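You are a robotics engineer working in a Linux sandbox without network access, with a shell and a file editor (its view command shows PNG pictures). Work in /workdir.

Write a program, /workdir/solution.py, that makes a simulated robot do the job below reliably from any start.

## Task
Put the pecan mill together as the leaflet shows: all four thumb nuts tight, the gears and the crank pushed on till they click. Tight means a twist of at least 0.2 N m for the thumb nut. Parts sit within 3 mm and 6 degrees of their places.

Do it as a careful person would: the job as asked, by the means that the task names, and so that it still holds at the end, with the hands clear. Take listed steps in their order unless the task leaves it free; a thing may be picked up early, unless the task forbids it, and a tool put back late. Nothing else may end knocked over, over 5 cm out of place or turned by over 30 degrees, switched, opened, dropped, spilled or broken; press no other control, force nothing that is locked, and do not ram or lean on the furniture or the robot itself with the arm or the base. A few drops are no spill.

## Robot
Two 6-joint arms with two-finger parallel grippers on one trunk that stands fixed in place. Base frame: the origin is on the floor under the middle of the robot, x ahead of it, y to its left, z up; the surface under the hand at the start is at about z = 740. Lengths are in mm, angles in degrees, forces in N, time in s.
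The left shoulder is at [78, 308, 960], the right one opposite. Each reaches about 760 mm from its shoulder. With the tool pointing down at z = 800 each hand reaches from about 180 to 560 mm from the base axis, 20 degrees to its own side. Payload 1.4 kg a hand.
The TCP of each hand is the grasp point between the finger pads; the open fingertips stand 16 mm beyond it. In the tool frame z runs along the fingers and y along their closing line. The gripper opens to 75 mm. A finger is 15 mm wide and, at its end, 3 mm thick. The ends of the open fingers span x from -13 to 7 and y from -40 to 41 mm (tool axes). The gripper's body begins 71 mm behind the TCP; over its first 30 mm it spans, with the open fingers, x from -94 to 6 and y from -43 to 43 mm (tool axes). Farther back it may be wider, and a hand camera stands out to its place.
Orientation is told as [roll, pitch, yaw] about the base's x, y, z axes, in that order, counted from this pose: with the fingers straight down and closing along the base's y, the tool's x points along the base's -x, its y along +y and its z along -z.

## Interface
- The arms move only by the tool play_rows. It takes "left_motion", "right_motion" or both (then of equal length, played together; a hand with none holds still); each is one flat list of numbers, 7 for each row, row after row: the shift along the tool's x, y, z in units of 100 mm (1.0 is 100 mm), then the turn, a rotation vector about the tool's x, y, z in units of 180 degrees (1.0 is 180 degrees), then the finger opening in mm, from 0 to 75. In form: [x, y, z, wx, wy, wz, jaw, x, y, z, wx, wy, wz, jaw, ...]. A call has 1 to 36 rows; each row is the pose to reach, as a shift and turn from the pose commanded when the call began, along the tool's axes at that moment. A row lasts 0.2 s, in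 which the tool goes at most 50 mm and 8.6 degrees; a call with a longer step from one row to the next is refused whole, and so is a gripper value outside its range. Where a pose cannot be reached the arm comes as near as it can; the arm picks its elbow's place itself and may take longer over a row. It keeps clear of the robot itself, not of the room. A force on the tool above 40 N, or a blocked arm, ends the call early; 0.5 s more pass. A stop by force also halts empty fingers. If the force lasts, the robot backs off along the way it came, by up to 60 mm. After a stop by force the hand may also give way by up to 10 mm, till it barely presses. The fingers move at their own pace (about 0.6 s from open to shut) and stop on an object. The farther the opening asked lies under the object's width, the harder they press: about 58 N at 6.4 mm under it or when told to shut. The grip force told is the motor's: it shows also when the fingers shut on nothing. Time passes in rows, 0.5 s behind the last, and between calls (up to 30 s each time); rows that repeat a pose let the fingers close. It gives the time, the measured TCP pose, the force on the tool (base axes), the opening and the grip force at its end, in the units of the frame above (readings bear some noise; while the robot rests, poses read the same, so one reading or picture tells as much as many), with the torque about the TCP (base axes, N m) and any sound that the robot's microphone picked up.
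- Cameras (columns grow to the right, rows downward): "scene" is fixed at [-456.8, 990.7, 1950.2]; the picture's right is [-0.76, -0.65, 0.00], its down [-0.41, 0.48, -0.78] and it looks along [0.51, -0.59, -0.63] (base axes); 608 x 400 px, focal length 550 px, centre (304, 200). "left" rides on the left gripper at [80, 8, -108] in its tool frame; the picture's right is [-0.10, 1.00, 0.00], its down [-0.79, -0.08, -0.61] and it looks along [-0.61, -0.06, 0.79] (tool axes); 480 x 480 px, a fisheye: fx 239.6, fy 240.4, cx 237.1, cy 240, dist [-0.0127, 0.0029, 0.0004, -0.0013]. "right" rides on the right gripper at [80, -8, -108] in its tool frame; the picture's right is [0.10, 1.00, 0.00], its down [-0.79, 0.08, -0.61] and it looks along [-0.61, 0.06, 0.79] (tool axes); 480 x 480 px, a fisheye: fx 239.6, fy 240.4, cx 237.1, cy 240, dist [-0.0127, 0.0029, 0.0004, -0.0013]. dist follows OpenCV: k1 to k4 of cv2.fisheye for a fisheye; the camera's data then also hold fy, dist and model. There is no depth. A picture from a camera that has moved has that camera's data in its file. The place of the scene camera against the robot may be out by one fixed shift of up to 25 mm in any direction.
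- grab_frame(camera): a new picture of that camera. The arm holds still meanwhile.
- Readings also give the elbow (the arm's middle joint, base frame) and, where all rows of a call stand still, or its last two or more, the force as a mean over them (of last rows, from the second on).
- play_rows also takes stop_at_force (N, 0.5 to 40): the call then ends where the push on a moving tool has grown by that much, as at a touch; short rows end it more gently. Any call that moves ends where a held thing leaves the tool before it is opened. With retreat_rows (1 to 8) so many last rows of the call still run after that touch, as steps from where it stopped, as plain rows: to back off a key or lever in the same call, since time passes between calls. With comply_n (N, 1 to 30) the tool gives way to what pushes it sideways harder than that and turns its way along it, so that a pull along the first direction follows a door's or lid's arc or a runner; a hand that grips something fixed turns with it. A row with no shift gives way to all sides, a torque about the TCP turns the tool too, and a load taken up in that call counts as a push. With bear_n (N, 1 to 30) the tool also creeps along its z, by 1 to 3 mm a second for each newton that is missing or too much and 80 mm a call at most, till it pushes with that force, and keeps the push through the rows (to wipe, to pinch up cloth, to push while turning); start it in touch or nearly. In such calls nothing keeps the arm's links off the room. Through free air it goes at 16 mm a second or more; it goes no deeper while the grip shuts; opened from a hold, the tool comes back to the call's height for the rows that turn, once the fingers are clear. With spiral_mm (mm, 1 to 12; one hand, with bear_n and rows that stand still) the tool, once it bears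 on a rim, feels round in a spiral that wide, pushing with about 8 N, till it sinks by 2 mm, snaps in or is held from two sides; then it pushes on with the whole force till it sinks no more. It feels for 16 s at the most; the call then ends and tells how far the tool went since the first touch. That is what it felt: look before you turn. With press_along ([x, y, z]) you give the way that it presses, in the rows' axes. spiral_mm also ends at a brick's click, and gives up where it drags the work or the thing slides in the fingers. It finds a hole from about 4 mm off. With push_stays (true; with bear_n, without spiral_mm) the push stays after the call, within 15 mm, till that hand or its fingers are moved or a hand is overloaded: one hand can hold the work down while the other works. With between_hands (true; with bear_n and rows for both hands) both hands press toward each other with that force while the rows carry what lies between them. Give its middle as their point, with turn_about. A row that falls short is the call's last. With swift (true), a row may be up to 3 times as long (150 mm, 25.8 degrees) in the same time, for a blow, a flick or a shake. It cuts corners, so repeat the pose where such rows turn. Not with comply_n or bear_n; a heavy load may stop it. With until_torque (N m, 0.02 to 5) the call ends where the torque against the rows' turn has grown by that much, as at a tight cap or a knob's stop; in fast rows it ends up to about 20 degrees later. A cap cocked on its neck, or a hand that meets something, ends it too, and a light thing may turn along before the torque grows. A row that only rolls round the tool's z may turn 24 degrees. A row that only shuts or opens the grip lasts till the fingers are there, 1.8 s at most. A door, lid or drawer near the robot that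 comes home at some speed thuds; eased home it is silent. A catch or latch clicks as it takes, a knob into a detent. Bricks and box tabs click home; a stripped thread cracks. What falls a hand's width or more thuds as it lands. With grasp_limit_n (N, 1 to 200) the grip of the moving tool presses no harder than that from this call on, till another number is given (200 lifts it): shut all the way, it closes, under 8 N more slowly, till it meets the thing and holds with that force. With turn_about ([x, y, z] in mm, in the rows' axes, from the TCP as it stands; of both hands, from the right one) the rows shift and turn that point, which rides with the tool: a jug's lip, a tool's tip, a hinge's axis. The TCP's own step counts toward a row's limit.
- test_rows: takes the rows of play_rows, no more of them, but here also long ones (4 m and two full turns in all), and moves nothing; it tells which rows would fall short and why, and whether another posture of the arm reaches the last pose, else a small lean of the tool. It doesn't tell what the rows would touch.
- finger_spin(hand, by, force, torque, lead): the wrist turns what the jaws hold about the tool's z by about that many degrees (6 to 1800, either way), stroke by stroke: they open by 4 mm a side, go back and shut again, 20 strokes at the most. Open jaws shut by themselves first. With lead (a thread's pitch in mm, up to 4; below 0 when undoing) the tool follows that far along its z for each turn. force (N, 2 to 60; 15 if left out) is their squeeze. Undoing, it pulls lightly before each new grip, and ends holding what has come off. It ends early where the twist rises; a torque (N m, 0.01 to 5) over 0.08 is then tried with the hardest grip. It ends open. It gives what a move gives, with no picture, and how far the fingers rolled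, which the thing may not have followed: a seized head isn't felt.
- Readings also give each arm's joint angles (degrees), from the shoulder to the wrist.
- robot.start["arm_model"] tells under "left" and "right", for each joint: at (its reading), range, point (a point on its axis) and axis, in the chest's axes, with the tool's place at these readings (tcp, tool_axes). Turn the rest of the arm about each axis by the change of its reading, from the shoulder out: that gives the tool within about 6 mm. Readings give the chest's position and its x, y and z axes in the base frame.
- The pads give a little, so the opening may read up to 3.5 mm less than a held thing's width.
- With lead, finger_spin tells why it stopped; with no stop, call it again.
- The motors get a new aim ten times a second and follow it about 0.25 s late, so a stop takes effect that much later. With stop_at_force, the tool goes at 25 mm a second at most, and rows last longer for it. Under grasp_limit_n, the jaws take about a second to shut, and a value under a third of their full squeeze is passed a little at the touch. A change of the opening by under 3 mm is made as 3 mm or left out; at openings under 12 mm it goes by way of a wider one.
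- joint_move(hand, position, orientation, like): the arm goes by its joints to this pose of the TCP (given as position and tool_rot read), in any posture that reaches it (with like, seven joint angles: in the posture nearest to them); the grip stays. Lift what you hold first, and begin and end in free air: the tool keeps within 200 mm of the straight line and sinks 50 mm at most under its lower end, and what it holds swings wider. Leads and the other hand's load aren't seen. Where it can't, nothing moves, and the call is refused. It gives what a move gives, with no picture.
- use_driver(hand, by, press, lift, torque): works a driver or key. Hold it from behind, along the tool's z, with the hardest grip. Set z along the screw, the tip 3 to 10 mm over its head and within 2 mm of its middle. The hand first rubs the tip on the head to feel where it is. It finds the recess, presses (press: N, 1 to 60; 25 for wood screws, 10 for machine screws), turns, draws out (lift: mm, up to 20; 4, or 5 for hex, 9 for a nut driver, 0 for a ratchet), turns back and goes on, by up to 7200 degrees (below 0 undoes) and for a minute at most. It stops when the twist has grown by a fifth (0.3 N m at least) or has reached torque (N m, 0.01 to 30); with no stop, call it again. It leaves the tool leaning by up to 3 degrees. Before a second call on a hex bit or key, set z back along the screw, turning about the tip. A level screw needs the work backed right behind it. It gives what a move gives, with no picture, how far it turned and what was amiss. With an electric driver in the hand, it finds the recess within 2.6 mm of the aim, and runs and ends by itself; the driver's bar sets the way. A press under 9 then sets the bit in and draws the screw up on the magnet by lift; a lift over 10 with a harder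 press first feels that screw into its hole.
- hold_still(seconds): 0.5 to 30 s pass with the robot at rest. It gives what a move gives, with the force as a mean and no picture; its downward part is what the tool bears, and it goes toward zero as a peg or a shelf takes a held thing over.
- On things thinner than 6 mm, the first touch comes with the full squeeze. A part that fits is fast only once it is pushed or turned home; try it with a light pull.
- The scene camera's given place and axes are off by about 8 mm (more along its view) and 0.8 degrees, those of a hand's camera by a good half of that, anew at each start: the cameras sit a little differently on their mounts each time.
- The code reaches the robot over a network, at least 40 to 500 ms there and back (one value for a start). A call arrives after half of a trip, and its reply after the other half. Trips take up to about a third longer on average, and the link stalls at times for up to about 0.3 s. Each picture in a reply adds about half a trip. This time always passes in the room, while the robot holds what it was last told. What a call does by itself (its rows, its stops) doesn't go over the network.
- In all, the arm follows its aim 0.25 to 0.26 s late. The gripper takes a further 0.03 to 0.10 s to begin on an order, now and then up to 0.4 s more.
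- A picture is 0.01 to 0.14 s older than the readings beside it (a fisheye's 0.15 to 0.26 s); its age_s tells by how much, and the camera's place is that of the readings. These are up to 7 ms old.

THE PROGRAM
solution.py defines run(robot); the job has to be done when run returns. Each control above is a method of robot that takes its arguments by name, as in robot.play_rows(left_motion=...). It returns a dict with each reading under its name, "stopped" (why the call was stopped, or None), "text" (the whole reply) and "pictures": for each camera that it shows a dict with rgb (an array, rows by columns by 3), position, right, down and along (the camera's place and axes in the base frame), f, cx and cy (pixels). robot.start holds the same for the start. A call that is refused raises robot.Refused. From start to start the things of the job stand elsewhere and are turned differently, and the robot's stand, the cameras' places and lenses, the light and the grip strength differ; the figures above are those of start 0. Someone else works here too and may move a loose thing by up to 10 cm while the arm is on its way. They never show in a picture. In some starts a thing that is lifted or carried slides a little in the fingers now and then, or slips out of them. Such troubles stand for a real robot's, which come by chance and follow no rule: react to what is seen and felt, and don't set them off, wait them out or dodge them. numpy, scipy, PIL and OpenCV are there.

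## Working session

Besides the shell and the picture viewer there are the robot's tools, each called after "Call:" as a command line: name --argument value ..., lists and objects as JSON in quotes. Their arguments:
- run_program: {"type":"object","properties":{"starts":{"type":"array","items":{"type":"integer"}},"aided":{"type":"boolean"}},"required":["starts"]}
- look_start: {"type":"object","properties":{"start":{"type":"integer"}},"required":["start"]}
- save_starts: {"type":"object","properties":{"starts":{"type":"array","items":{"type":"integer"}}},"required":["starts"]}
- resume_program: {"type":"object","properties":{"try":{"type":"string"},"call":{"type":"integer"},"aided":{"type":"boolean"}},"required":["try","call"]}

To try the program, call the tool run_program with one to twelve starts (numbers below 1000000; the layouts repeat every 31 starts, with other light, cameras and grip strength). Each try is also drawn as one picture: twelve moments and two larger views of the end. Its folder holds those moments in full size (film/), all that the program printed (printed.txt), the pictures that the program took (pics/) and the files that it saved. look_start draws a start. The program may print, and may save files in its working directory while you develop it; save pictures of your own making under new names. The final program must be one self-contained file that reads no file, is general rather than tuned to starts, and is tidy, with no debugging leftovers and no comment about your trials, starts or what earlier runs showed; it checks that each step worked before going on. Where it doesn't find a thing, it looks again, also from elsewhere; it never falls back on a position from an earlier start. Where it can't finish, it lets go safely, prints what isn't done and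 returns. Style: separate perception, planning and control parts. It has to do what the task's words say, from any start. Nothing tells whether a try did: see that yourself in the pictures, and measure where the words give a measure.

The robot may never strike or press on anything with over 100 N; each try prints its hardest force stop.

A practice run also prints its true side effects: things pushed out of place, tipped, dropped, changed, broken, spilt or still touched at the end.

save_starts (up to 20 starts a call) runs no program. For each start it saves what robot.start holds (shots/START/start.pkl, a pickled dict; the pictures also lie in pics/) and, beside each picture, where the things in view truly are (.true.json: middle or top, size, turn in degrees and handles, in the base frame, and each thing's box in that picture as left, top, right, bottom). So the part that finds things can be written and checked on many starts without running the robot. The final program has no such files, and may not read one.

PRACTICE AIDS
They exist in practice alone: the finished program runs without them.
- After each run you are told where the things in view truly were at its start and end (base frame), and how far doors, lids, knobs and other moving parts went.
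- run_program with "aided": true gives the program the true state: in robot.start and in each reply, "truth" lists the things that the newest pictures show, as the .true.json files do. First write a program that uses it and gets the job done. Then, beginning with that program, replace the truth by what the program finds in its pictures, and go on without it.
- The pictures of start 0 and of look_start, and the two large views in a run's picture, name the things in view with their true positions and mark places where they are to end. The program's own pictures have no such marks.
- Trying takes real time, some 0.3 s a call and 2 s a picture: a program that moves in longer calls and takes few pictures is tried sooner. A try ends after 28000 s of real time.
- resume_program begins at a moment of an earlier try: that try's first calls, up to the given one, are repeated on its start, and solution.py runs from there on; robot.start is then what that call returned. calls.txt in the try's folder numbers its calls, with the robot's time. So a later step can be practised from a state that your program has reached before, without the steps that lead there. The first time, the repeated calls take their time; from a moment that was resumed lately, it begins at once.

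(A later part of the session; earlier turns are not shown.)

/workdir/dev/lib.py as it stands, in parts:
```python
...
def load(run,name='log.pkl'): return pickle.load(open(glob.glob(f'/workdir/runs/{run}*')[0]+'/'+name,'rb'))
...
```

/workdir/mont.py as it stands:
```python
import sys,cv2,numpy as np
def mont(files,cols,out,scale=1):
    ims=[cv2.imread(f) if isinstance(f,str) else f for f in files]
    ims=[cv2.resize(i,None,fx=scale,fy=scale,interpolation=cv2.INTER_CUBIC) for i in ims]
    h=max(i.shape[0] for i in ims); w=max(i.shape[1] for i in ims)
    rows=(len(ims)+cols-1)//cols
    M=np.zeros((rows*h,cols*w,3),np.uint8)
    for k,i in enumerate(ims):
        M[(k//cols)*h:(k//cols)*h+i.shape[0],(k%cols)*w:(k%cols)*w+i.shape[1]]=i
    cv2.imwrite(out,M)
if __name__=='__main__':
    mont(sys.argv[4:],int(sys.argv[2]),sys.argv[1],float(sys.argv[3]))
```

```bash
cd /workdir && cat src/25_parts.py src/30_vision.py
```

```text
# ---------------------------------------------------------------- the kit and the hand
# The mill's axes: origin on the bench under the rollers' gap, x along the mill, -y to its front, z up.

TABLE = 740.0
FLOOR, SILL, TOP, STUD_TOP = 5.0, 88.5, 148.5, 168.5
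SLOT_Y, AXLE_X, AXLE_Z, PLATE = 44.0, 20.0, 113.5, 4.0
STUDS = [(x, y) for y in (44.0, -44.0) for x in (-74.0, 74.0)]
LEVEL = spin(X, 90)  # lays a z axis level, pointing to the front
SIGNS = (1, -1)


def frame_pieces():
    pieces = [box((-100, 100), (-76, 64), (2, FLOOR)), box((-40, 40), (-53, -35), (54.5, SILL)),
              box((-40, 40), (35, 53), (FLOOR, SILL))]
    for i in SIGNS:
        pieces.append(box((i * 44, i * 50), (-35, 35), (FLOOR, TOP)))
        for j in SIGNS:
            pieces += [box((i * 40, i * 88), (j * 35, j * 53), (FLOOR, TOP)),
                       box((i * 34.7, i * 40), (j * 49.5, j * 53), (SILL, TOP)),
                       box((i * 34.7, i * 40), (j * 35, j * 38.5), (SILL, TOP))]
    return pieces + [barrel(2.7, (TOP, STUD_TOP), stud) for stud in STUDS]


def bearing_pieces(height, notched_on_top):
    z, sense = (height, -1) if notched_on_top else (0, 1)
    pieces = [box((-39, 39), (-5, 5), (0, height))]
    arc = circle(5.6, 0, 6, arc=(0, 180 * sense))
    for i in SIGNS:
        for j in SIGNS:
            pieces += [line(np.c_[i * AXLE_X + arc[:, 0], np.full(len(arc), 5 * j), z + arc[:, 1]]),
                       line([(i * AXLE_X + 5.6 * j, -5, z), (i * AXLE_X + 5.6 * j, 5, z)])]
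    return pieces


def box_pieces():
    walls = [box((-35.5, 35.5), ys, (2, 42)) for ys in ((-41, -37.8), (54.8, 58))]
    walls += [box((i * 32.3, i * 35.5), (-37.8, 54.8), (2, 42)) for i in SIGNS]
    knob = [barrel(3.2, (41, 50), (0, 21)).moved(LEVEL), barrel(7.5, (50, 58.3), (0, 21)).moved(LEVEL)]
    return [box((-35.5, 35.5), (-41, 58), (0, 2))] + walls + knob


def roller_pieces(crank_end):
    steps = [(18, -32.4, 32.4), (4.8, -53, -32.4), (7.5, 32.4, 36), (4.8, 36, 55), (3.9, 55, 73)]
    steps += [(2.9, 73, 90)] if crank_end else []
    return [barrel(radius, (a, b)).moved(LEVEL) for radius, a, b in steps]


def sheet(xs, ys, zs):
    """A thin slab, of which only the upper edges show."""
    slab = box(xs, ys, zs)
    return Piece(slab.corners, slab.edges[4:8])


def hopper_pieces():
    def strip(half, z):
        return np.array([(-half, -half, z), (half, -half, z), (half - 3.2, 3.2 - half, z), (3.2 - half, 3.2 - half, z)])

    walls = [prism(strip(29, PLATE), strip(39.1, 59.5)).moved(spin(Z, 90 * k)) for k in range(4)]
    holes = [line(circle(3.6, PLATE, 12, stud)) for stud in STUDS] + [line(circle(19.7, PLATE))]
    return [sheet((-88, 88), (-53, 53), (0, PLATE))] + walls + holes


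def guard_pieces():
    bars = [sheet((-25, 25), (y - 2, y + 2), (0, 4)).moved(spin(Z, a)) for y in (-23, 0, 23) for a in (0, 90)]
    return [barrel(6.8, (27.5, 44.5)), barrel(2.9, (4, 27.5))] + bars


def lid_pieces():
    return [barrel(12, (25, 36)), barrel(6.4, (13, 25)), box((-41, 41), (-41, 41), (8.5, 13))]


def gear_pieces():
    return [barrel(18.7, (0, 9)), barrel(9.9, (9, 20)), line(circle(3.9, 20, 12))]


def nut_pieces():
    return [barrel(12.8, (5, 17)), line(circle(2.8, 17, 12))]


def crank_pieces():
    return [barrel(6.5, (4.5, 29), (0, -59), 10.2, (True, False)), barrel(10.2, (29, 46), (0, -59), 7.8, (False, True)),
            barrel(10.6, (0, 16)), box((-6.3, 6.3), (-64, 0), (0.5, 4.5))]


# A finger's sections, in tool axes: z, its sloping back's x, its straight front's x, its thickness.
FINGER = [(15.5, -6, 5, 2.6), (8, -12.5, 6.5, 2.8), (0, -19.3, 7, 3.9), (-10, -25.7, 7, 5.4), (-20, -32.1, 7, 8.6),
          (-30, -40.6, 7, 13), (-40, -49.3, 7, 17.2), (-50, -61.1, 7, 21.3), (-60, -80, 7, 23.7)]


@lru_cache(maxsize=64)
def hand_shape(jaw):
    """The fingers at an opening and the gripper's body, as the hand's own camera sees them."""
    pieces = [Piece(box((-94, 7), (-50, 50), (-101, -62)).corners)]
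    for side in SIGNS:
        rings = [np.array([(front, side * (jaw / 2 + relief), z), (front, side * (jaw / 2 + thick), z),
                           (back, side * (jaw / 2 + relief + 2), z), (back, side * (jaw / 2 + relief), z)])
                 for z, back, front, thick in FINGER for relief in [max(0, -20 - z) / 20]]
        pieces += [Piece(np.vstack(pair)) for pair in zip(rings, rings[1:])]
        pieces += [line([r[1] for r in rings[:-1]]), line([r[3] for r in rings[:-2]]), line(rings[0][:2])]
    return Shape(pieces, 1.5)


FRAME = Shape(frame_pieces(), 4.0)
# ---------------------------------------------------------------- perception: pictures and edge fitting

class View:
    """One picture with its lens. Points are given in the camera's axes: right, down, along."""

    def __init__(self, picture):
        self.rgb = cv2.GaussianBlur(np.asarray(picture["rgb"], np.float32), (0, 0), 0.7)
        self.focal = np.array([picture["f"], picture.get("fy", picture["f"])])
        self.centre = np.array([picture["cx"], picture["cy"]])
        self.dist = picture.get("dist")
        axes = np.column_stack([picture[k] for k in ("right", "down", "along")])
        self.told = pose(picture["position"], Rotation.from_matrix(axes).as_matrix())
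        self.size = np.array(self.rgb.shape[1::-1])

    def _stretch(self, angle):
        return np.polyval(list(self.dist[::-1]) + [1], angle * angle)

    def project(self, points):
        if self.dist is None:
            return self.centre + self.focal * points[..., :2] / np.maximum(points[..., 2:], 1e-3)
        off = np.hypot(points[..., 0], points[..., 1]) + 1e-9
        angle = np.minimum(np.arctan2(off, points[..., 2]), 1.5)
        return self.centre + self.focal * points[..., :2] * (angle * self._stretch(angle) / off)[..., None]

    def rays(self, pixels):
        flat = (np.asarray(pixels, float) - self.centre) / self.focal
        if self.dist is None:
            return unit(np.concatenate([flat, np.ones_like(flat[..., :1])], axis=-1))
        off = np.linalg.norm(flat, axis=-1, keepdims=True) + 1e-9
        angle = off
        for _ in range(4):
            angle = off / self._stretch(angle)
        return np.concatenate([flat / off * np.sin(angle), np.cos(angle)], axis=-1)

    def covers(self, pixels, border=4):
        inside = np.all((pixels > border) & (pixels < self.size - 1 - border), axis=-1)
        if self.dist is not None:
            inside &= np.linalg.norm((pixels - self.centre) / self.focal, axis=-1) < 1.05
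        return inside

    def sample(self, pixels, image=None):
        pixels = np.asarray(pixels, np.float32)
        grid = pixels.reshape(pixels.shape[0], -1, 2)
        image = self.rgb if image is None else image
        values = cv2.remap(image, grid[..., 0], grid[..., 1], cv2.INTER_LINEAR, borderMode=cv2.BORDER_REPLICATE)
        return values.reshape(pixels.shape[:-1] + image.shape[2:])


def visible_edges(view, shape, place, screens=()):
    """The edge points of a shape at a place (camera axes) that neither it nor the screens hide."""
    eye = inv(place)[:3, 3]
    points, tangents = shape.outline(eye)
    keep = view.covers(view.project(apply(place, points)))
    keep &= abs(np.sum(unit(points - eye) * tangents, axis=1)) < 0.97
    keep[keep] = ~shape.hides(points[keep], eye)
    for screen, at, margin in screens:
        there = inv(at)
        keep[keep] = ~screen.hides(apply(there @ place, points[keep]), there[:3, 3], margin)
    return points[keep], tangents[keep]


def edge_geometry(view, place, points, tangents):
    """Pixels of edge points, the edges' normals there, and how a step of the shape moves them along these."""
    seen = apply(place, points)
    pixels = view.project(seen)
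    rates = np.stack([(view.project(seen + 0.01 * place[:3, k]) - pixels) / 0.01 for k in range(3)], axis=-1)
    along = unit(np.einsum("nij,nj->ni", rates, tangents))
    normals = np.c_[-along[:, 1], along[:, 0]]
    pull = np.einsum("ni,nij->nj", normals, rates)
    return pixels, normals, np.c_[pull, np.radians(1) * np.cross(points, pull)]


def edge_strength(view, pixels, normals, reach):
    """Colour contrast across each edge point at half-pixel offsets along its normal."""
    offsets = np.arange(-2 * reach - 2, 2 * reach + 3) / 2
    along = np.c_[normals[:, 1], -normals[:, 0]]
    lines = pixels[:, None] + normals[:, None] * offsets[None, :, None]
    colours = sum(view.sample(lines + k * along[:, None]) for k in (-1.5, 0, 1.5)) / 3
    change = np.linalg.norm(colours[:, 4:] - colours[:, :-4], axis=-1)
    level = np.linalg.norm(colours.mean(axis=1), axis=-1, keepdims=True)
    return offsets[2:-2], change / (0.5 * level + 40)


def find_edges(view, pixels, normals, reach):
    """For each edge point the offsets of the three strongest picture edges near it, and their weights."""
    offsets, strength = edge_strength(view, pixels, normals, reach)
    before, middle, after = strength[:, :-2], strength[:, 1:-1], strength[:, 2:]
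    peaks = np.where((middle > before) & (middle >= after), middle, 0.0)
    best = np.argsort(-peaks, axis=1)[:, :3]
    rows = np.arange(len(pixels))[:, None]
    fine = 0.25 * (before - after) / np.minimum(before - 2 * middle + after, -1e-6)
    weight = np.clip((peaks[rows, best] - 0.04) / 0.16, 0, None)
    return offsets[1:-1][best] + np.clip(fine[rows, best], -0.25, 0.25), np.minimum(weight, weight ** 0.3)


Fit = namedtuple("Fit", "place score count info")


def fit_shape(view, shape, guess, doubt, screens=(), reaches=(10, 6, 3, 2), start=None):
    """Moves a shape from a guessed place (camera axes; doubt: its covariance) onto the picture's edges."""
    place = guess if start is None else start
    prior = np.linalg.inv(doubt)
    for reach in reaches:
        points, tangents = visible_edges(view, shape, place, screens)
        if len(points) < 8:
            return Fit(guess, 0.0, 0, np.zeros((6, 6)))
        pixels, normals, rates = edge_geometry(view, place, points, tangents)
        offsets, weights = find_edges(view, pixels, normals, reach)
        drift, step = pose_step(inv(guess) @ place), np.zeros(6)
        trust = min(1.0, 40 / len(points))
        for width in np.geomspace(0.6 * reach, max(0.5, 0.2 * reach), 6):
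            misses = offsets - (rates @ step)[:, None]
            votes = weights * np.exp(-0.5 * (misses / width) ** 2)
            votes /= votes.sum(axis=1, keepdims=True) + 0.2
            scale = trust / (0.6 * width) ** 2
            info = scale * rates.T @ (rates * votes.sum(axis=1)[:, None])
            step += np.linalg.solve(info + prior, scale * rates.T @ (votes * misses).sum(axis=1) - prior @ (drift + step))
        place = place @ step_pose(step)
    misses = offsets - (rates @ step)[:, None]
    score = np.mean(np.max(np.minimum(weights, 1) * np.exp(-0.5 * (misses / 0.8) ** 2), axis=1))
    return Fit(place, score, len(points), info)


def silhouette(view, shape, place, scale=1.0, pieces=None):
    """The part of the picture that a shape covers, as a mask that is scaled down."""
    mask = np.zeros(tuple(np.round(view.size[::-1] * scale).astype(int)), np.uint8)
    for piece in shape.pieces if pieces is None else pieces:
        if len(piece.corners):
            points = apply(place, np.vstack([piece.corners, piece.edges.mean(axis=1)]))
            if points[:, 2].min() > 5:
                pixels = (view.project(points) + 0.5) * scale - 0.5
                cv2.fillConvexPoly(mask, cv2.convexHull(np.round(8 * pixels).astype(np.int32)), 1, shift=3)
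    return mask


def swing(view, place, shape, by):
    """The place that a shape has if the camera is turned till it shows so many pixels farther."""
    ray = unit(apply(place, shape.centre))
    aim = view.rays(view.project(ray) + by)
    return pose(rotation=Rotation.from_rotvec(np.cross(ray, aim)).as_matrix()) @ place


def slide_onto(view, shape, place, evidence, reach, scale=0.5):
    """Slides a shape across the picture to where it covers the most evidence (1 for it, -1 against it)."""
    mask = silhouette(view, shape, place, scale)
    x, y, w, h = cv2.boundingRect(mask)
    if not w:
        return place, 0.0
    pad = int(reach * scale)
    small = np.pad(cv2.resize(evidence, mask.shape[::-1], interpolation=cv2.INTER_AREA), pad)
    sums = cv2.matchTemplate(small[y:y + h + 2 * pad, x:x + w + 2 * pad], np.float32(mask[y:y + h, x:x + w]), cv2.TM_CCORR)
    _, best, _, at = cv2.minMaxLoc(sums)
    return swing(view, place, shape, (np.array(at) - pad) / scale), best / scale ** 2
```

```bash
cd /workdir && cat dev/base.py dev/lib.py dev/k2.py dev/e3.py
```

```text
import numpy as np, pickle, time
from scipy.spatial.transform import Rotation as Ro
R0=np.diag([-1.,1,-1])
def rot(rpy): return Ro.from_euler('xyz',rpy,degrees=True).as_matrix()@R0
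def rpy(R): return Ro.from_matrix(R@R0).as_euler('xyz',degrees=True)
def rv(v): return Ro.from_rotvec(np.radians(v)).as_matrix()
def unit(v): v=np.asarray(v,float); return v/np.linalg.norm(v)
LIM=np.array([[-148,173],[-88,118],[2,175],[-88,88],[2,178],[-118,118]],float)
SIDE={'left':1,'right':-1}
def ik(hand,p,R):
    s=SIDE[hand]
    W=np.asarray(p)-166*R[:,2]-44*R[:,0]-[60,300*s,960]
    a=np.arctan2(W[1],W[0]); r=np.array([np.cos(a),np.sin(a),0]); n=np.array([-r[1],r[0],0]); z=R[:,2]
    phi=np.arctan2(z@r,z[2]); 
    if phi<-np.pi/2+0.01 or phi<0: phi+=2*np.pi
    b=np.arcsin(np.clip(z@n,-1,1))
    u=W@r-20-74*np.sin(phi); v=W[2]-74*np.cos(phi)
    L1,L2=264,252.24
    c=(u*u+v*v-L1*L1-L2*L2)/(2*L1*L2)
    if abs(c)>1: return None
    e=np.arccos(c); q1=np.arctan2(u,v)-np.arctan2(L2*np.sin(e),L1+L2*np.cos(e))
    q3=e+np.radians(13.76); q4=phi-q1-q3
    x0=r*np.cos(phi)-np.array([0,0,1])*np.sin(phi)
    roll=np.arctan2(np.cross(x0,R[:,0])@z,x0@R[:,0])
    return np.degrees([-s*a,q1,q3,q4,np.pi/2+s*b,-s*roll])
def margin(q): return -99 if q is None else float(np.min(np.minimum(q-LIM[:,0],LIM[:,1]-q)))
class Arm:
    def __init__(s,robot,hand):
        s.robot,s.hand=robot,hand; s.r=robot.start; s.p,s.R=s.read(); s.jaw=75; s.log=[]
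    def read(s): return np.array(s.r[s.hand+'_position']),rot(s.r[s.hand+'_tool_rot'])
    def joints(s): return np.delete(s.r[s.hand+'_joint angles'],2)
    def rows(s,poses,**kw):
        flat=[]
        for p,R,j in poses: flat+=list(s.R.T@(p-s.p)/100)+list(Ro.from_matrix(s.R.T@R).as_rotvec()/np.pi)+[j]
        s.r=s.robot.play_rows(**{s.hand+'_motion':[float(x) for x in flat]},**kw)
        s.p,s.R,s.jaw=poses[-1]
        odd=[l for l in s.r['text'].split('\n') if not l.startswith(('left_','right_','time','chest')) and 'joints allow' not in l]
        if odd: print(s.r['time'],odd)
        if s.r['stopped'] or np.linalg.norm(s.read()[0]-s.p)>25: s.p,s.R=s.read()
        return s.r
    def move(s,p=None,R=None,jaw=None,step=40,hold=0,**kw):
        p=s.p if p is None else np.array(p,float); R=s.R if R is None else R; jaw=s.jaw if jaw is None else jaw
        w=Ro.from_matrix(s.R.T@R).as_rotvec()
        n=int(max(1,np.ceil(np.linalg.norm(p-s.p)/step),np.ceil(np.degrees(np.linalg.norm(w))/8)))
        P=[(s.p+(p-s.p)*k/n,s.R@Ro.from_rotvec(w*k/n).as_matrix(),jaw) for k in range(1,n+1)]
        P+=[P[-1]]*hold
        for i in range(0,len(P),36):
            r=s.rows(P[i:i+36],**kw)
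            if r['stopped']: break
        return r
    def shot(s,tag=''):
        r=s.robot.grab_frame(camera=s.hand); pic=r['pictures'][s.hand]
        s.log.append(dict(tag=tag,hand=s.hand,pic=pic,read=s.read(),cmd=(s.p,s.R),q=s.joints(),truth=r.get('truth'),jaw=s.r[s.hand+'_grip_width']))
        return pic
CAM=np.array([80,0,-108.])
def look(hand,target,dist,pitch,yaw,roll=0,off=18):
    R=rot([roll,pitch,yaw]); d=R@np.array([-np.sin(np.radians(off)),0,np.cos(np.radians(off))])
    cam=np.array(target)-d*dist
    return cam-R@np.array([80,8*SIDE[hand],-108.]),R
def fk(hand,q):
    s=SIDE[hand]; a,q1,q3,q4,q5,q6=np.radians(q); a=-s*a; b=s*(q5-np.pi/2); roll=-s*q6
    r=np.array([np.cos(a),np.sin(a),0]); n=np.array([-r[1],r[0],0]); up=np.array([0,0,1.])
    D=lambda t:r*np.sin(t)+up*np.cos(t); phi=q1+q3+q4
    W=np.array([60,300*s,960])+20*r+264*D(q1)+252.24*D(q1+q3-np.radians(13.76))+74*D(phi)
    z=D(phi)*np.cos(b)+n*np.sin(b); x0=D(phi+np.pi/2); x=x0*np.cos(roll)+np.cross(z,x0)*np.sin(roll)
    return W+166*z+44*x,np.c_[x,np.cross(z,x),z]
import glob,pickle,json,sys,time
sys.path[:0]=['/workdir/dev','/workdir']
for _f in sorted(glob.glob('/workdir/src/*.py')):
    exec(compile(open(_f).read(),_f,'exec'),globals())
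from mont import mont
def draw(view,items,s=3,crop=None,raw=None,gain=1,label=None,pad=20):
    """items: (shape,place[,screens])"""
    im=np.clip((view.rgb if raw is None else raw.astype(np.float32))[:,:,::-1]*gain,0,255).astype(np.uint8)
    im=cv2.resize(im,None,fx=s,fy=s,interpolation=cv2.INTER_CUBIC); allp=[]
    cols=[(0,255,0),(255,255,0),(255,0,255),(0,255,255),(255,128,0)]
    for k,it in enumerate(items):
        p,t=visible_edges(view,it[0],it[1],it[2] if len(it)>2 else ())
        px=(view.project(apply(it[1],p))+.5)*s-.5; allp.append(px)
        for u,v in px: cv2.circle(im,(int(round(u*8)),int(round(v*8))),6,cols[k%5],-1,cv2.LINE_AA,3)
    if crop=='auto':
        a=np.vstack(allp)
        if len(a): lo=np.maximum(a.min(0)-pad*s,0).astype(int); hi=(a.max(0)+pad*s).astype(int); im=im[lo[1]:hi[1],lo[0]:hi[0]]
    elif crop: im=im[int(crop[1]*s):int(crop[3]*s),int(crop[0]*s):int(crop[2]*s)]
    im=np.ascontiguousarray(im)
    if label: cv2.putText(im,label,(4,16),0,.5,(255,255,255),3); cv2.putText(im,label,(4,16),0,.5,(0,0,0),1)
    return im
def fitto(im,w,h):
    k=min(w/im.shape[1],h/im.shape[0]); return cv2.resize(im,None,fx=k,fy=k,interpolation=cv2.INTER_AREA if k<1 else cv2.INTER_CUBIC)
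def load(run,name='log.pkl'): return pickle.load(open(glob.glob(f'/workdir/runs/{run}*')[0]+'/'+name,'rb'))
np.set_printoptions(precision=2,suppress=True,linewidth=160)
def dims(build,P,views,places,free,doubt=None,rounds=(4,3,2,2),screens=None,sig=2.0,guesses=None,verbose=True):
    """Joint fit of model dimensions and per-view places."""
    P=dict(P); P0=dict(P); places=list(places); guesses=guesses or list(places); doubt=spread(20,20,20,5,5,5) if doubt is None else doubt
    n=len(free); m=len(views)
    for reach in rounds:
        S=Shape(build(P)); pert=[]
        for k in free:
            Q=dict(P); Q[k]+=0.01; pcs=build(Q); pert.append((np.vstack([p.edges for p in pcs]),np.vstack([p.limbs for p in pcs])))
        data=[]
        for i,v in enumerate(views):
            eye=inv(places[i])[:3,3]; pts,tg=S.outline(eye); dp=[]
            for E_,L_ in pert:
                T=object.__new__(Shape); T.limbs=L_ if L_.shape==S.limbs.shape else S.limbs; E_=E_ if E_.shape==S.edges.shape else S.edges
                T.points=E_[S.index,0]+(E_[S.index,1]-E_[S.index,0])*S.share[:,None]; T.tangents=S.tangents
                q=T.outline(eye)[0]; dp.append((q-pts)/0.01 if q.shape==pts.shape else 0*pts)
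            keep=v.covers(v.project(apply(places[i],pts)))&~S.hides(pts,eye)&(abs(np.sum(unit(pts-eye)*tg,1))<.97)
            for sc,at,mg in (screens[i] if screens else ()):
                keep&=~sc.hides(apply(inv(at)@places[i],pts),inv(at)[:3,3],mg)
            px,nr,rt=edge_geometry(v,places[i],pts[keep],tg[keep]); off,w=find_edges(v,px,nr,reach)
            J=np.zeros((keep.sum(),n+6*m)); J[:,n+6*i:n+6*i+6]=rt
            for k in range(n): J[:,k]=np.sum(rt[:,:3]*dp[k][keep],1)
            data.append((J,off,w))
        J,off,w=[np.vstack(x) for x in zip(*data)]
        pr=np.zeros((n+6*m,)*2); dr=np.zeros(n+6*m); pr[:n,:n]=np.eye(n)/sig**2; dr[:n]=[P[k]-P0[k] for k in free]
        for i in range(m):
            s=slice(n+6*i,n+6*i+6); pr[s,s]=np.linalg.inv(doubt if np.ndim(doubt)==2 else doubt[i]); dr[s]=pose_step(inv(guesses[i])@places[i])
        st=np.zeros(n+6*m)
        for width in np.geomspace(.5*reach,.6,8):
            ms=off-(J@st)[:,None]; vo=w*np.exp(-.5*(ms/width)**2); vo/=vo.sum(1,keepdims=True)+.2
            H=J.T@(J*vo.sum(1)[:,None])/width**2*.3
            st+=np.linalg.solve(H+pr,J.T@(vo*ms).sum(1)/width**2*.3-pr@(dr+st))
        for k,name in enumerate(free): P[name]+=st[k]
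        places=[places[i]@step_pose(st[n+6*i:n+6*i+6]) for i in range(m)]
    sd=np.sqrt(np.diag(np.linalg.inv(H+pr)))
    if verbose: print(' '.join(f'{k}={P[k]:.2f}({sd[i]:.2f})' for i,k in enumerate(free)),' rms',np.sqrt((vo*ms**2).sum()/vo.sum()).round(2))
    return P,places
from lib import *
from base import rot,ik,fk
def redness(v):
    r,g,b=np.moveaxis(v.rgb,2,0); return np.clip(((r-g)/(r+g+12)-0.25)*10,-1,1).astype(np.float32)
def cdoubt(g,t,a): A=adjoint(inv(g)); return A@spread(t,t,t,a,a,a)@A.T
def calib(l):
    v=View(l['pic']); g=inv(v.told)@pose(*l['read']); f=fit_shape(v,hand_shape(75),g,cdoubt(g,3.5,.3),reaches=(14,10,6,3,2)); return f.place
def framefit(v,g,sc):
    ev=redness(v); H=cv2.dilate(silhouette(v,sc[0][0],sc[0][1]),np.ones((3,3))); ev[H>0]=0; best=None
    for roll in (0,-4,4):
        p,_=slide_onto(v,FRAME,pose(rotation=turn(g[:3,3],roll))@g,ev,50)
        f=fit_shape(v,FRAME,g,cdoubt(g,20,5),sc,reaches=(12,8,5,3,2,2),start=p)
        if best is None or f.score>best.score: best=f
    return best
if __name__=='__main__':
  out={}
  for r,W in (('008_start28',flat_pose(454,3,-91,740)@shift(0,6,0)),('008_start34',flat_pose(455,20,-90,740)@shift(0,6,0))):
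    log,steps=load(r); C={l['hand']:calib(l) for l in log if l['tag']=='start'}; res=[]
    for l in log:
        if l['tag']=='start': continue
        v=View(l['pic']); c=C[l['hand']]; T=pose(*l['read']); g=c@inv(T)@W
        f=framefit(v,g,[(hand_shape(75),c,1.5)]); Tt=W@inv(f.place)@c
        res.append(dict(tag=l['tag'],hand=l['hand'],T=T,Tt=Tt,score=f.score,count=f.count,cmd=l['cmd'],info=f.info,place=f.place,c=c,W=W))
    out[r]=res; print(np.array([x['score'] for x in res]))
    for x in res[:24]:
        print(x['tag'],pose_step(inv(x['T'])@x['Tt']),ik(x['hand'],x['Tt'][:3,3],x['Tt'][:3,:3])-ik(x['hand'],x['T'][:3,3],x['T'][:3,:3]),round(x['score'],2))
  pickle.dump(out,open('dev/k2.pkl','wb'))
def run(robot):
    log=[]; steps=[]
    b=Arm(robot,'left'); b.log=log; b.shot('start'); b.move([250,480,1000],rot([0,0,30]))
    h='right'; a=Arm(robot,h); a.log=log; a.shot('start')
    p,R=look(h,[454,3,830],250,-28,30); a.move(p,R)
    q0=ik(h,p,R)
    def go(q,tag,pic=False,n=1):
        p,R=fk(h,q); a.move(p,R,hold=n); steps.append((tag,np.array(q),ik(h,*a.read()),a.r[h+'_force']))
        if pic: a.shot(tag)
    for j in range(6):
        for k,d in enumerate([.3,.6,.9,1.2,1.5,2,3,2.7,2.4,2.1,1.8,1.5,1.2,.9,.6,0,-1,-3,0]):
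            q=q0.copy(); q[j]+=d; go(q,f'j{j}',pic=k in(6,15,17,18),n=0)
    rng=np.random.default_rng(0); F=np.array([454,3,830.])
    for arm in (a,b):
        h=arm.hand; n=0
        while n<30:
            p,R=look(h,F+rng.normal(0,30,3),rng.uniform(230,420),rng.uniform(-65,10),SIDE[h]*-30+rng.uniform(-90,90),rng.uniform(-30,30),rng.uniform(5,35))
            cam=p+R@[80,0,-108]
            if margin(ik(h,p,R))<5 or p[2]<945 or cam[2]<960 or cam[0]<200 or p[0]>520: continue
            w=Ro.from_matrix(arm.R.T@R).as_rotvec()
            if min(margin(ik(h,arm.p+(p-arm.p)*t,arm.R@Ro.from_rotvec(w*t).as_matrix())) for t in np.linspace(0,1,9))<2: continue
            arm.move(p,R); arm.shot('rand'); n+=1
        arm.move([250,-480*-SIDE[h],980],rot([0,0,30*SIDE[h]]))
    pickle.dump((log,steps),open('log.pkl','wb'))
```

View /workdir/start0/pics/000_scene.png

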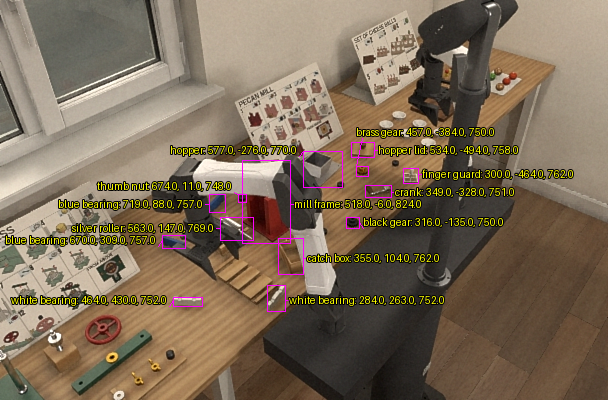

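```bash
cd /workdir && ls v | head -80; ls start0 start0/pics shots/0 shots/0/pics runs/008_start28 runs/008_start28/film; cat shots/0/pics/*scene.true.json | head -80; cat tab.py tab2.py mont.py loc.py
```

```text
a.png
b.png
c.png
runs/008_start28:
calls.txt
film
film.png
log.pkl
pics
printed.txt
solution.py

runs/008_start28/film:
00_0s.png
01_16s.png
02_32s.png
03_53s.png
04_69s.png
05_86s.png
06_101s.png
07_120s.png
08_145s.png
09_188s.png
10_223s.png
11_260s.png

shots/0:
pics
start.pkl

shots/0/pics:
000_left.json
000_left.png
000_left.true.json
000_right.json
000_right.png
000_right.true.json
000_scene.json
000_scene.png
000_scene.true.json

start0:
pics

start0/pics:
000_left.json
000_left.png
000_right.json
000_right.png
000_scene.json
000_scene.png
{"time_s": 0.0, "things": [{"name": "mill frame", "centre": [518.0, -6.0, 824.0], "size": [202.0, 142.0, 169.0], "yaw": -93.0, "tilt": 0, "foot_top_z": [740.0, 909.0], "box": [242, 160, 290, 243]}, {"name": "catch box", "centre": [355.0, 104.0, 762.0], "size": [71.0, 116.0, 44.0], "yaw": 64.0, "tilt": 0, "foot_top_z": [740.0, 784.0], "box": [278, 238, 303, 274]}, {"name": "white bearing", "centre": [284.0, 263.0, 752.0], "size": [78.0, 10.0, 25.0], "yaw": -79.0, "tilt": 0, "foot_top_z": [740.0, 765.0], "box": [267, 285, 285, 311]}, {"name": "blue bearing", "centre": [719.0, 88.0, 757.0], "size": [78.0, 10.0, 34.0], "yaw": 103.0, "tilt": 0, "foot_top_z": [740.0, 775.0], "box": [209, 194, 225, 212]}, {"name": "white bearing", "centre": [464.0, 430.0, 752.0], "size": [78.0, 10.0, 25.0], "yaw": -142.0, "tilt": 0, "foot_top_z": [740.0, 765.0], "box": [173, 297, 202, 306]}, {"name": "blue bearing", "centre": [670.0, 309.0, 757.0], "size": [78.0, 10.0, 34.0], "yaw": -163.0, "tilt": 0, "foot_top_z": [740.0, 775.0], "box":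 [162, 235, 185, 248]}, {"name": "black roller", "centre": [571.0, 215.0, 769.0], "size": [36.0, 36.0, 126.0], "yaw": -90.0, "tilt": 90, "foot_top_z": [748.0, 789.0]}, {"name": "silver roller", "centre": [563.0, 147.0, 769.0], "size": [36.0, 36.0, 143.0], "yaw": -90.0, "tilt": 90, "foot_top_z": [748.0, 789.0], "box": [220, 217, 253, 240]}, {"name": "hopper", "centre": [577.0, -276.0, 770.0], "size": [176.0, 106.0, 60.0], "yaw": -83.0, "tilt": 0, "foot_top_z": [740.0, 800.0], "box": [303, 151, 342, 187]}, {"name": "finger guard", "centre": [300.0, -464.0, 762.0], "size": [50.0, 50.0, 45.0], "yaw": -144.0, "tilt": 0, "foot_top_z": [740.0, 785.0], "box": [403, 168, 418, 183]}, {"name": "hopper lid", "centre": [534.0, -494.0, 758.0], "size": [82.0, 82.0, 36.0], "yaw": -57.0, "tilt": 0, "foot_top_z": [740.0, 776.0], "box": [351, 142, 374, 157]}, {"name": "black gear", "centre": [316.0, -135.0, 750.0], "size": [39.0, 39.0, 20.0], "yaw": -157.0, "tilt": 0, "foot_top_z": [740.0, 760.0], "box": [346, 217, 359, 228]}, {"name": "brass gear", "centre": [457.0, -384.0, 750.0], "size": [39.0, 39.0, 20.0], "yaw": 122.0, "tilt": 0, "foot_top_z": [740.0, 760.0], "box": [356, 166, 368, 176]}, {"name": "crank", "centre": [349.0, -328.0, 751.0], "size": [22.0, 79.0, 46.0], "yaw": 116.0, "tilt": 85, "foot_top_z": [736.0, 767.0], "box": [365, 185, 391, 197]}, {"name": "thumb nut", "centre": [674.0, 11.0, 748.0], "size": [27.0, 27.0, 17.0], "yaw": 155.0, "tilt": 0, "foot_top_z": [740.0, 757.0], "box": [238, 194, 246, 202]}, {"name": "thumb nut", "centre": [356.0, -35.0, 748.0], "size": [27.0, 27.0, 17.0], "yaw": 56.0, "tilt": 0, "foot_top_z": [740.0, 757.0]}]}import json,pickle,sys,collections
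import numpy as np
rows=collections.defaultdict(list)
for s in range(40):
    th={}
    for c in ['scene','left','right']:
        for t in json.load(open(f'shots/{s}/pics/000_{c}.true.json'))['things']:
            th[(t['name'],tuple(t['centre']))]=t
    for t in th.values(): rows[t['name']].append((s,t))
for n,l in rows.items():
    print('==',n,len(l))
    if n in('mill frame',):
        for s,t in l: print(s,t['centre'],t['size'],t['yaw'],t['tilt'],t['foot_top_z'])
    else:
        c=np.array([t['centre'] for s,t in l]); print(' min',c.min(0),'max',c.max(0))
        print(' ',collections.Counter((tuple(t['size']),t['tilt'],round(t['foot_top_z'][1]-t['foot_top_z'][0])) for s,t in l))
        print('  keys',set(k for s,t in l for k in t))
import json,pickle,sys,collections
import numpy as np
for s in range(31):
    th=json.load(open(f'shots/{s}/pics/000_scene.true.json'))['things']
    out=[]
    for t in th:
        c=np.array(t['centre'][:2]); dl=np.linalg.norm(c-[60,300]); dr=np.linalg.norm(c-[60,-300])
        if t['name']=='mill frame': out.append(f"F({c[0]:.0f},{c[1]:.0f},y{t['yaw']:.0f} L{dl:.0f} R{dr:.0f})")
        elif min(dl,dr)>560 or min(dl,dr)<200 or (t['tilt']==90 and 'bear' in t['name']) or (t['name']=='crank' and t['tilt']<80) or ('bear' in t['name'] and t['foot_top_z'][0]>741): out.append(f"{t['name'].replace(' ','_')}:{min(dl,dr):.0f}/t{t['tilt']}z{t['foot_top_z'][0]:.0f}")
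    print(s,' '.join(out))
s=pickle.load(open('shots/3/start.pkl','rb'));print(s['arm_model'])
import sys,cv2,numpy as np
def mont(files,cols,out,scale=1):
    ims=[cv2.imread(f) if isinstance(f,str) else f for f in files]
    ims=[cv2.resize(i,None,fx=scale,fy=scale,interpolation=cv2.INTER_CUBIC) for i in ims]
    h=max(i.shape[0] for i in ims); w=max(i.shape[1] for i in ims)
    rows=(len(ims)+cols-1)//cols
    M=np.zeros((rows*h,cols*w,3),np.uint8)
    for k,i in enumerate(ims):
        M[(k//cols)*h:(k//cols)*h+i.shape[0],(k%cols)*w:(k%cols)*w+i.shape[1]]=i
    cv2.imwrite(out,M)
if __name__=='__main__':
    mont(sys.argv[4:],int(sys.argv[2]),sys.argv[1],float(sys.argv[3]))
import pickle,numpy as np,cv2
s=pickle.load(open('shots/14/start.pkl','rb'))
p=s['pictures']['scene']
def ray(u,v):
    d=p['along']+p['right']*(u-p['cx'])/p['f']+p['down']*(v-p['cy'])/p['f']; return d/np.linalg.norm(d)
print(p['position'])
im=cv2.resize(p['rgb'][:,:,::-1],None,fx=3,fy=3,interpolation=cv2.INTER_CUBIC); cv2.imwrite('v/a.png',im)
print(s['text'])
def onz(u,v,z):
    d=ray((u+.5)/3-.5,(v+.5)/3-.5); return p['position']+d*(z-p['position'][2])/d[2]
A=onz(1187,562,740);B=onz(1442,1020,740);print(A,B,np.linalg.norm(A-B))
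# top-left corner: perpendicular to AB
e=(B-A)/np.linalg.norm(B-A)
d=ray(1438/3,275/3); t=np.dot(A-p['position'],e)/np.dot(d,e); C=p['position']+t*d; print(C,np.linalg.norm(C-A))
```

```bash
cd /workdir && ls runs/005_start14/pics runs/006_start28/pics runs/007_start28/pics | head -150 | tr '\n' ' '; cat > /tmp/a.py <<'E'
import sys; sys.path.insert(0,'/workdir/dev')
from lib import *
l=load('006_start28'); print(len(l),[x['tag'] for x in l])
mont([x['pic']['rgb'][:,:,::-1].copy() for x in l[22:34]],4,'v/a.png')
l=load('007_start28'); print(len(l),[x['tag'] for x in l])
E
python3 /tmp/a.py
```

```text
runs/005_start14/pics: 000_left.json 000_left.png 000_right.json 000_right.png 000_scene.json 000_scene.png 002_right.json 002_right.png 005_right.json 005_right.png 007_right.json 007_right.png 009_right.json 009_right.png 011_right.json 011_right.png 014_right.json 014_right.png 016_right.json 016_right.png 018_right.json 018_right.png 020_right.json 020_right.png 023_right.json 023_right.png 025_right.json 025_right.png 027_right.json 027_right.png 029_right.json 029_right.png  runs/006_start28/pics: 000_left.json 000_left.png 000_right.json 000_right.png 000_scene.json 000_scene.png 004_right.json 004_right.png 009_right.json 009_right.png 013_right.json 013_right.png 018_right.json 018_right.png 022_right.json 022_right.png 027_right.json 027_right.png 032_right.json 032_right.png 037_right.json 037_right.png 041_right.json 041_right.png 046_right.json 046_right.png 051_right.json 051_right.png 055_right.json 055_right.png 060_right.json 060_right.png 065_right.json 065_right.png 069_right.json 069_right.png 074_right.json 074_right.png 079_right.json 079_right.png 084_right.json 084_right.png 089_right.json 089_right.png 093_right.json 093_right.png 098_right.json 098_right.png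 103_right.json 103_right.png 110_left.json 110_left.png 115_left.json 115_left.png 120_left.json 120_left.png 124_left.json 124_left.png 129_left.json 129_left.png 134_left.json 134_left.png 138_left.json 138_left.png 143_left.json 143_left.png 148_left.json 148_left.png 152_left.json 152_left.png 157_left.json 157_left.png 161_left.json 161_left.png  runs/007_start28/pics: 000_left.json 000_left.png 000_right.json 000_right.png 000_scene.json 000_scene.png 006_right.json 006_right.png 010_right.json 010_right.png 015_right.json 015_right.png 020_right.json 020_right.png 024_right.json 024_right.png 029_right.json 029_right.png 034_right.json 034_right.png 038_right.json 038_right.png 043_right.json 043_right.png 048_right.json 048_right.png 053_right.json 053_right.png 058_right.json 058_right.png 063_right.json 063_right.png 068_right.json 068_right.png 073_right.json 073_right.png 078_right.json 078_right.png 083_right.json 34 ['F', 'F', 'F', 'F', 'F', 'F', 'F', 'hop', 'hop', 'hop', 'lid', 'lid', 'guard', 'guard', 'crank', 'crank', 'crank', 'brass', 'brass', 'black', 'nut', 'nut', 'F', 'F', 'rol', 'rol', 'rol', 'white', 'white', 'blue', 'blue', 'rack', 'box', 'box']
27 ['F', 'F', 'F', 'F', 'F', 'F', 'hop', 'hop', 'hop', 'lid', 'lid', 'guard', 'guard', 'crank', 'crank', 'crank', 'brass', 'brass', 'black', 'nut', 'grip', 'grip', 'grip', 'grip', 'own0', 'grip', 'own30']
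```

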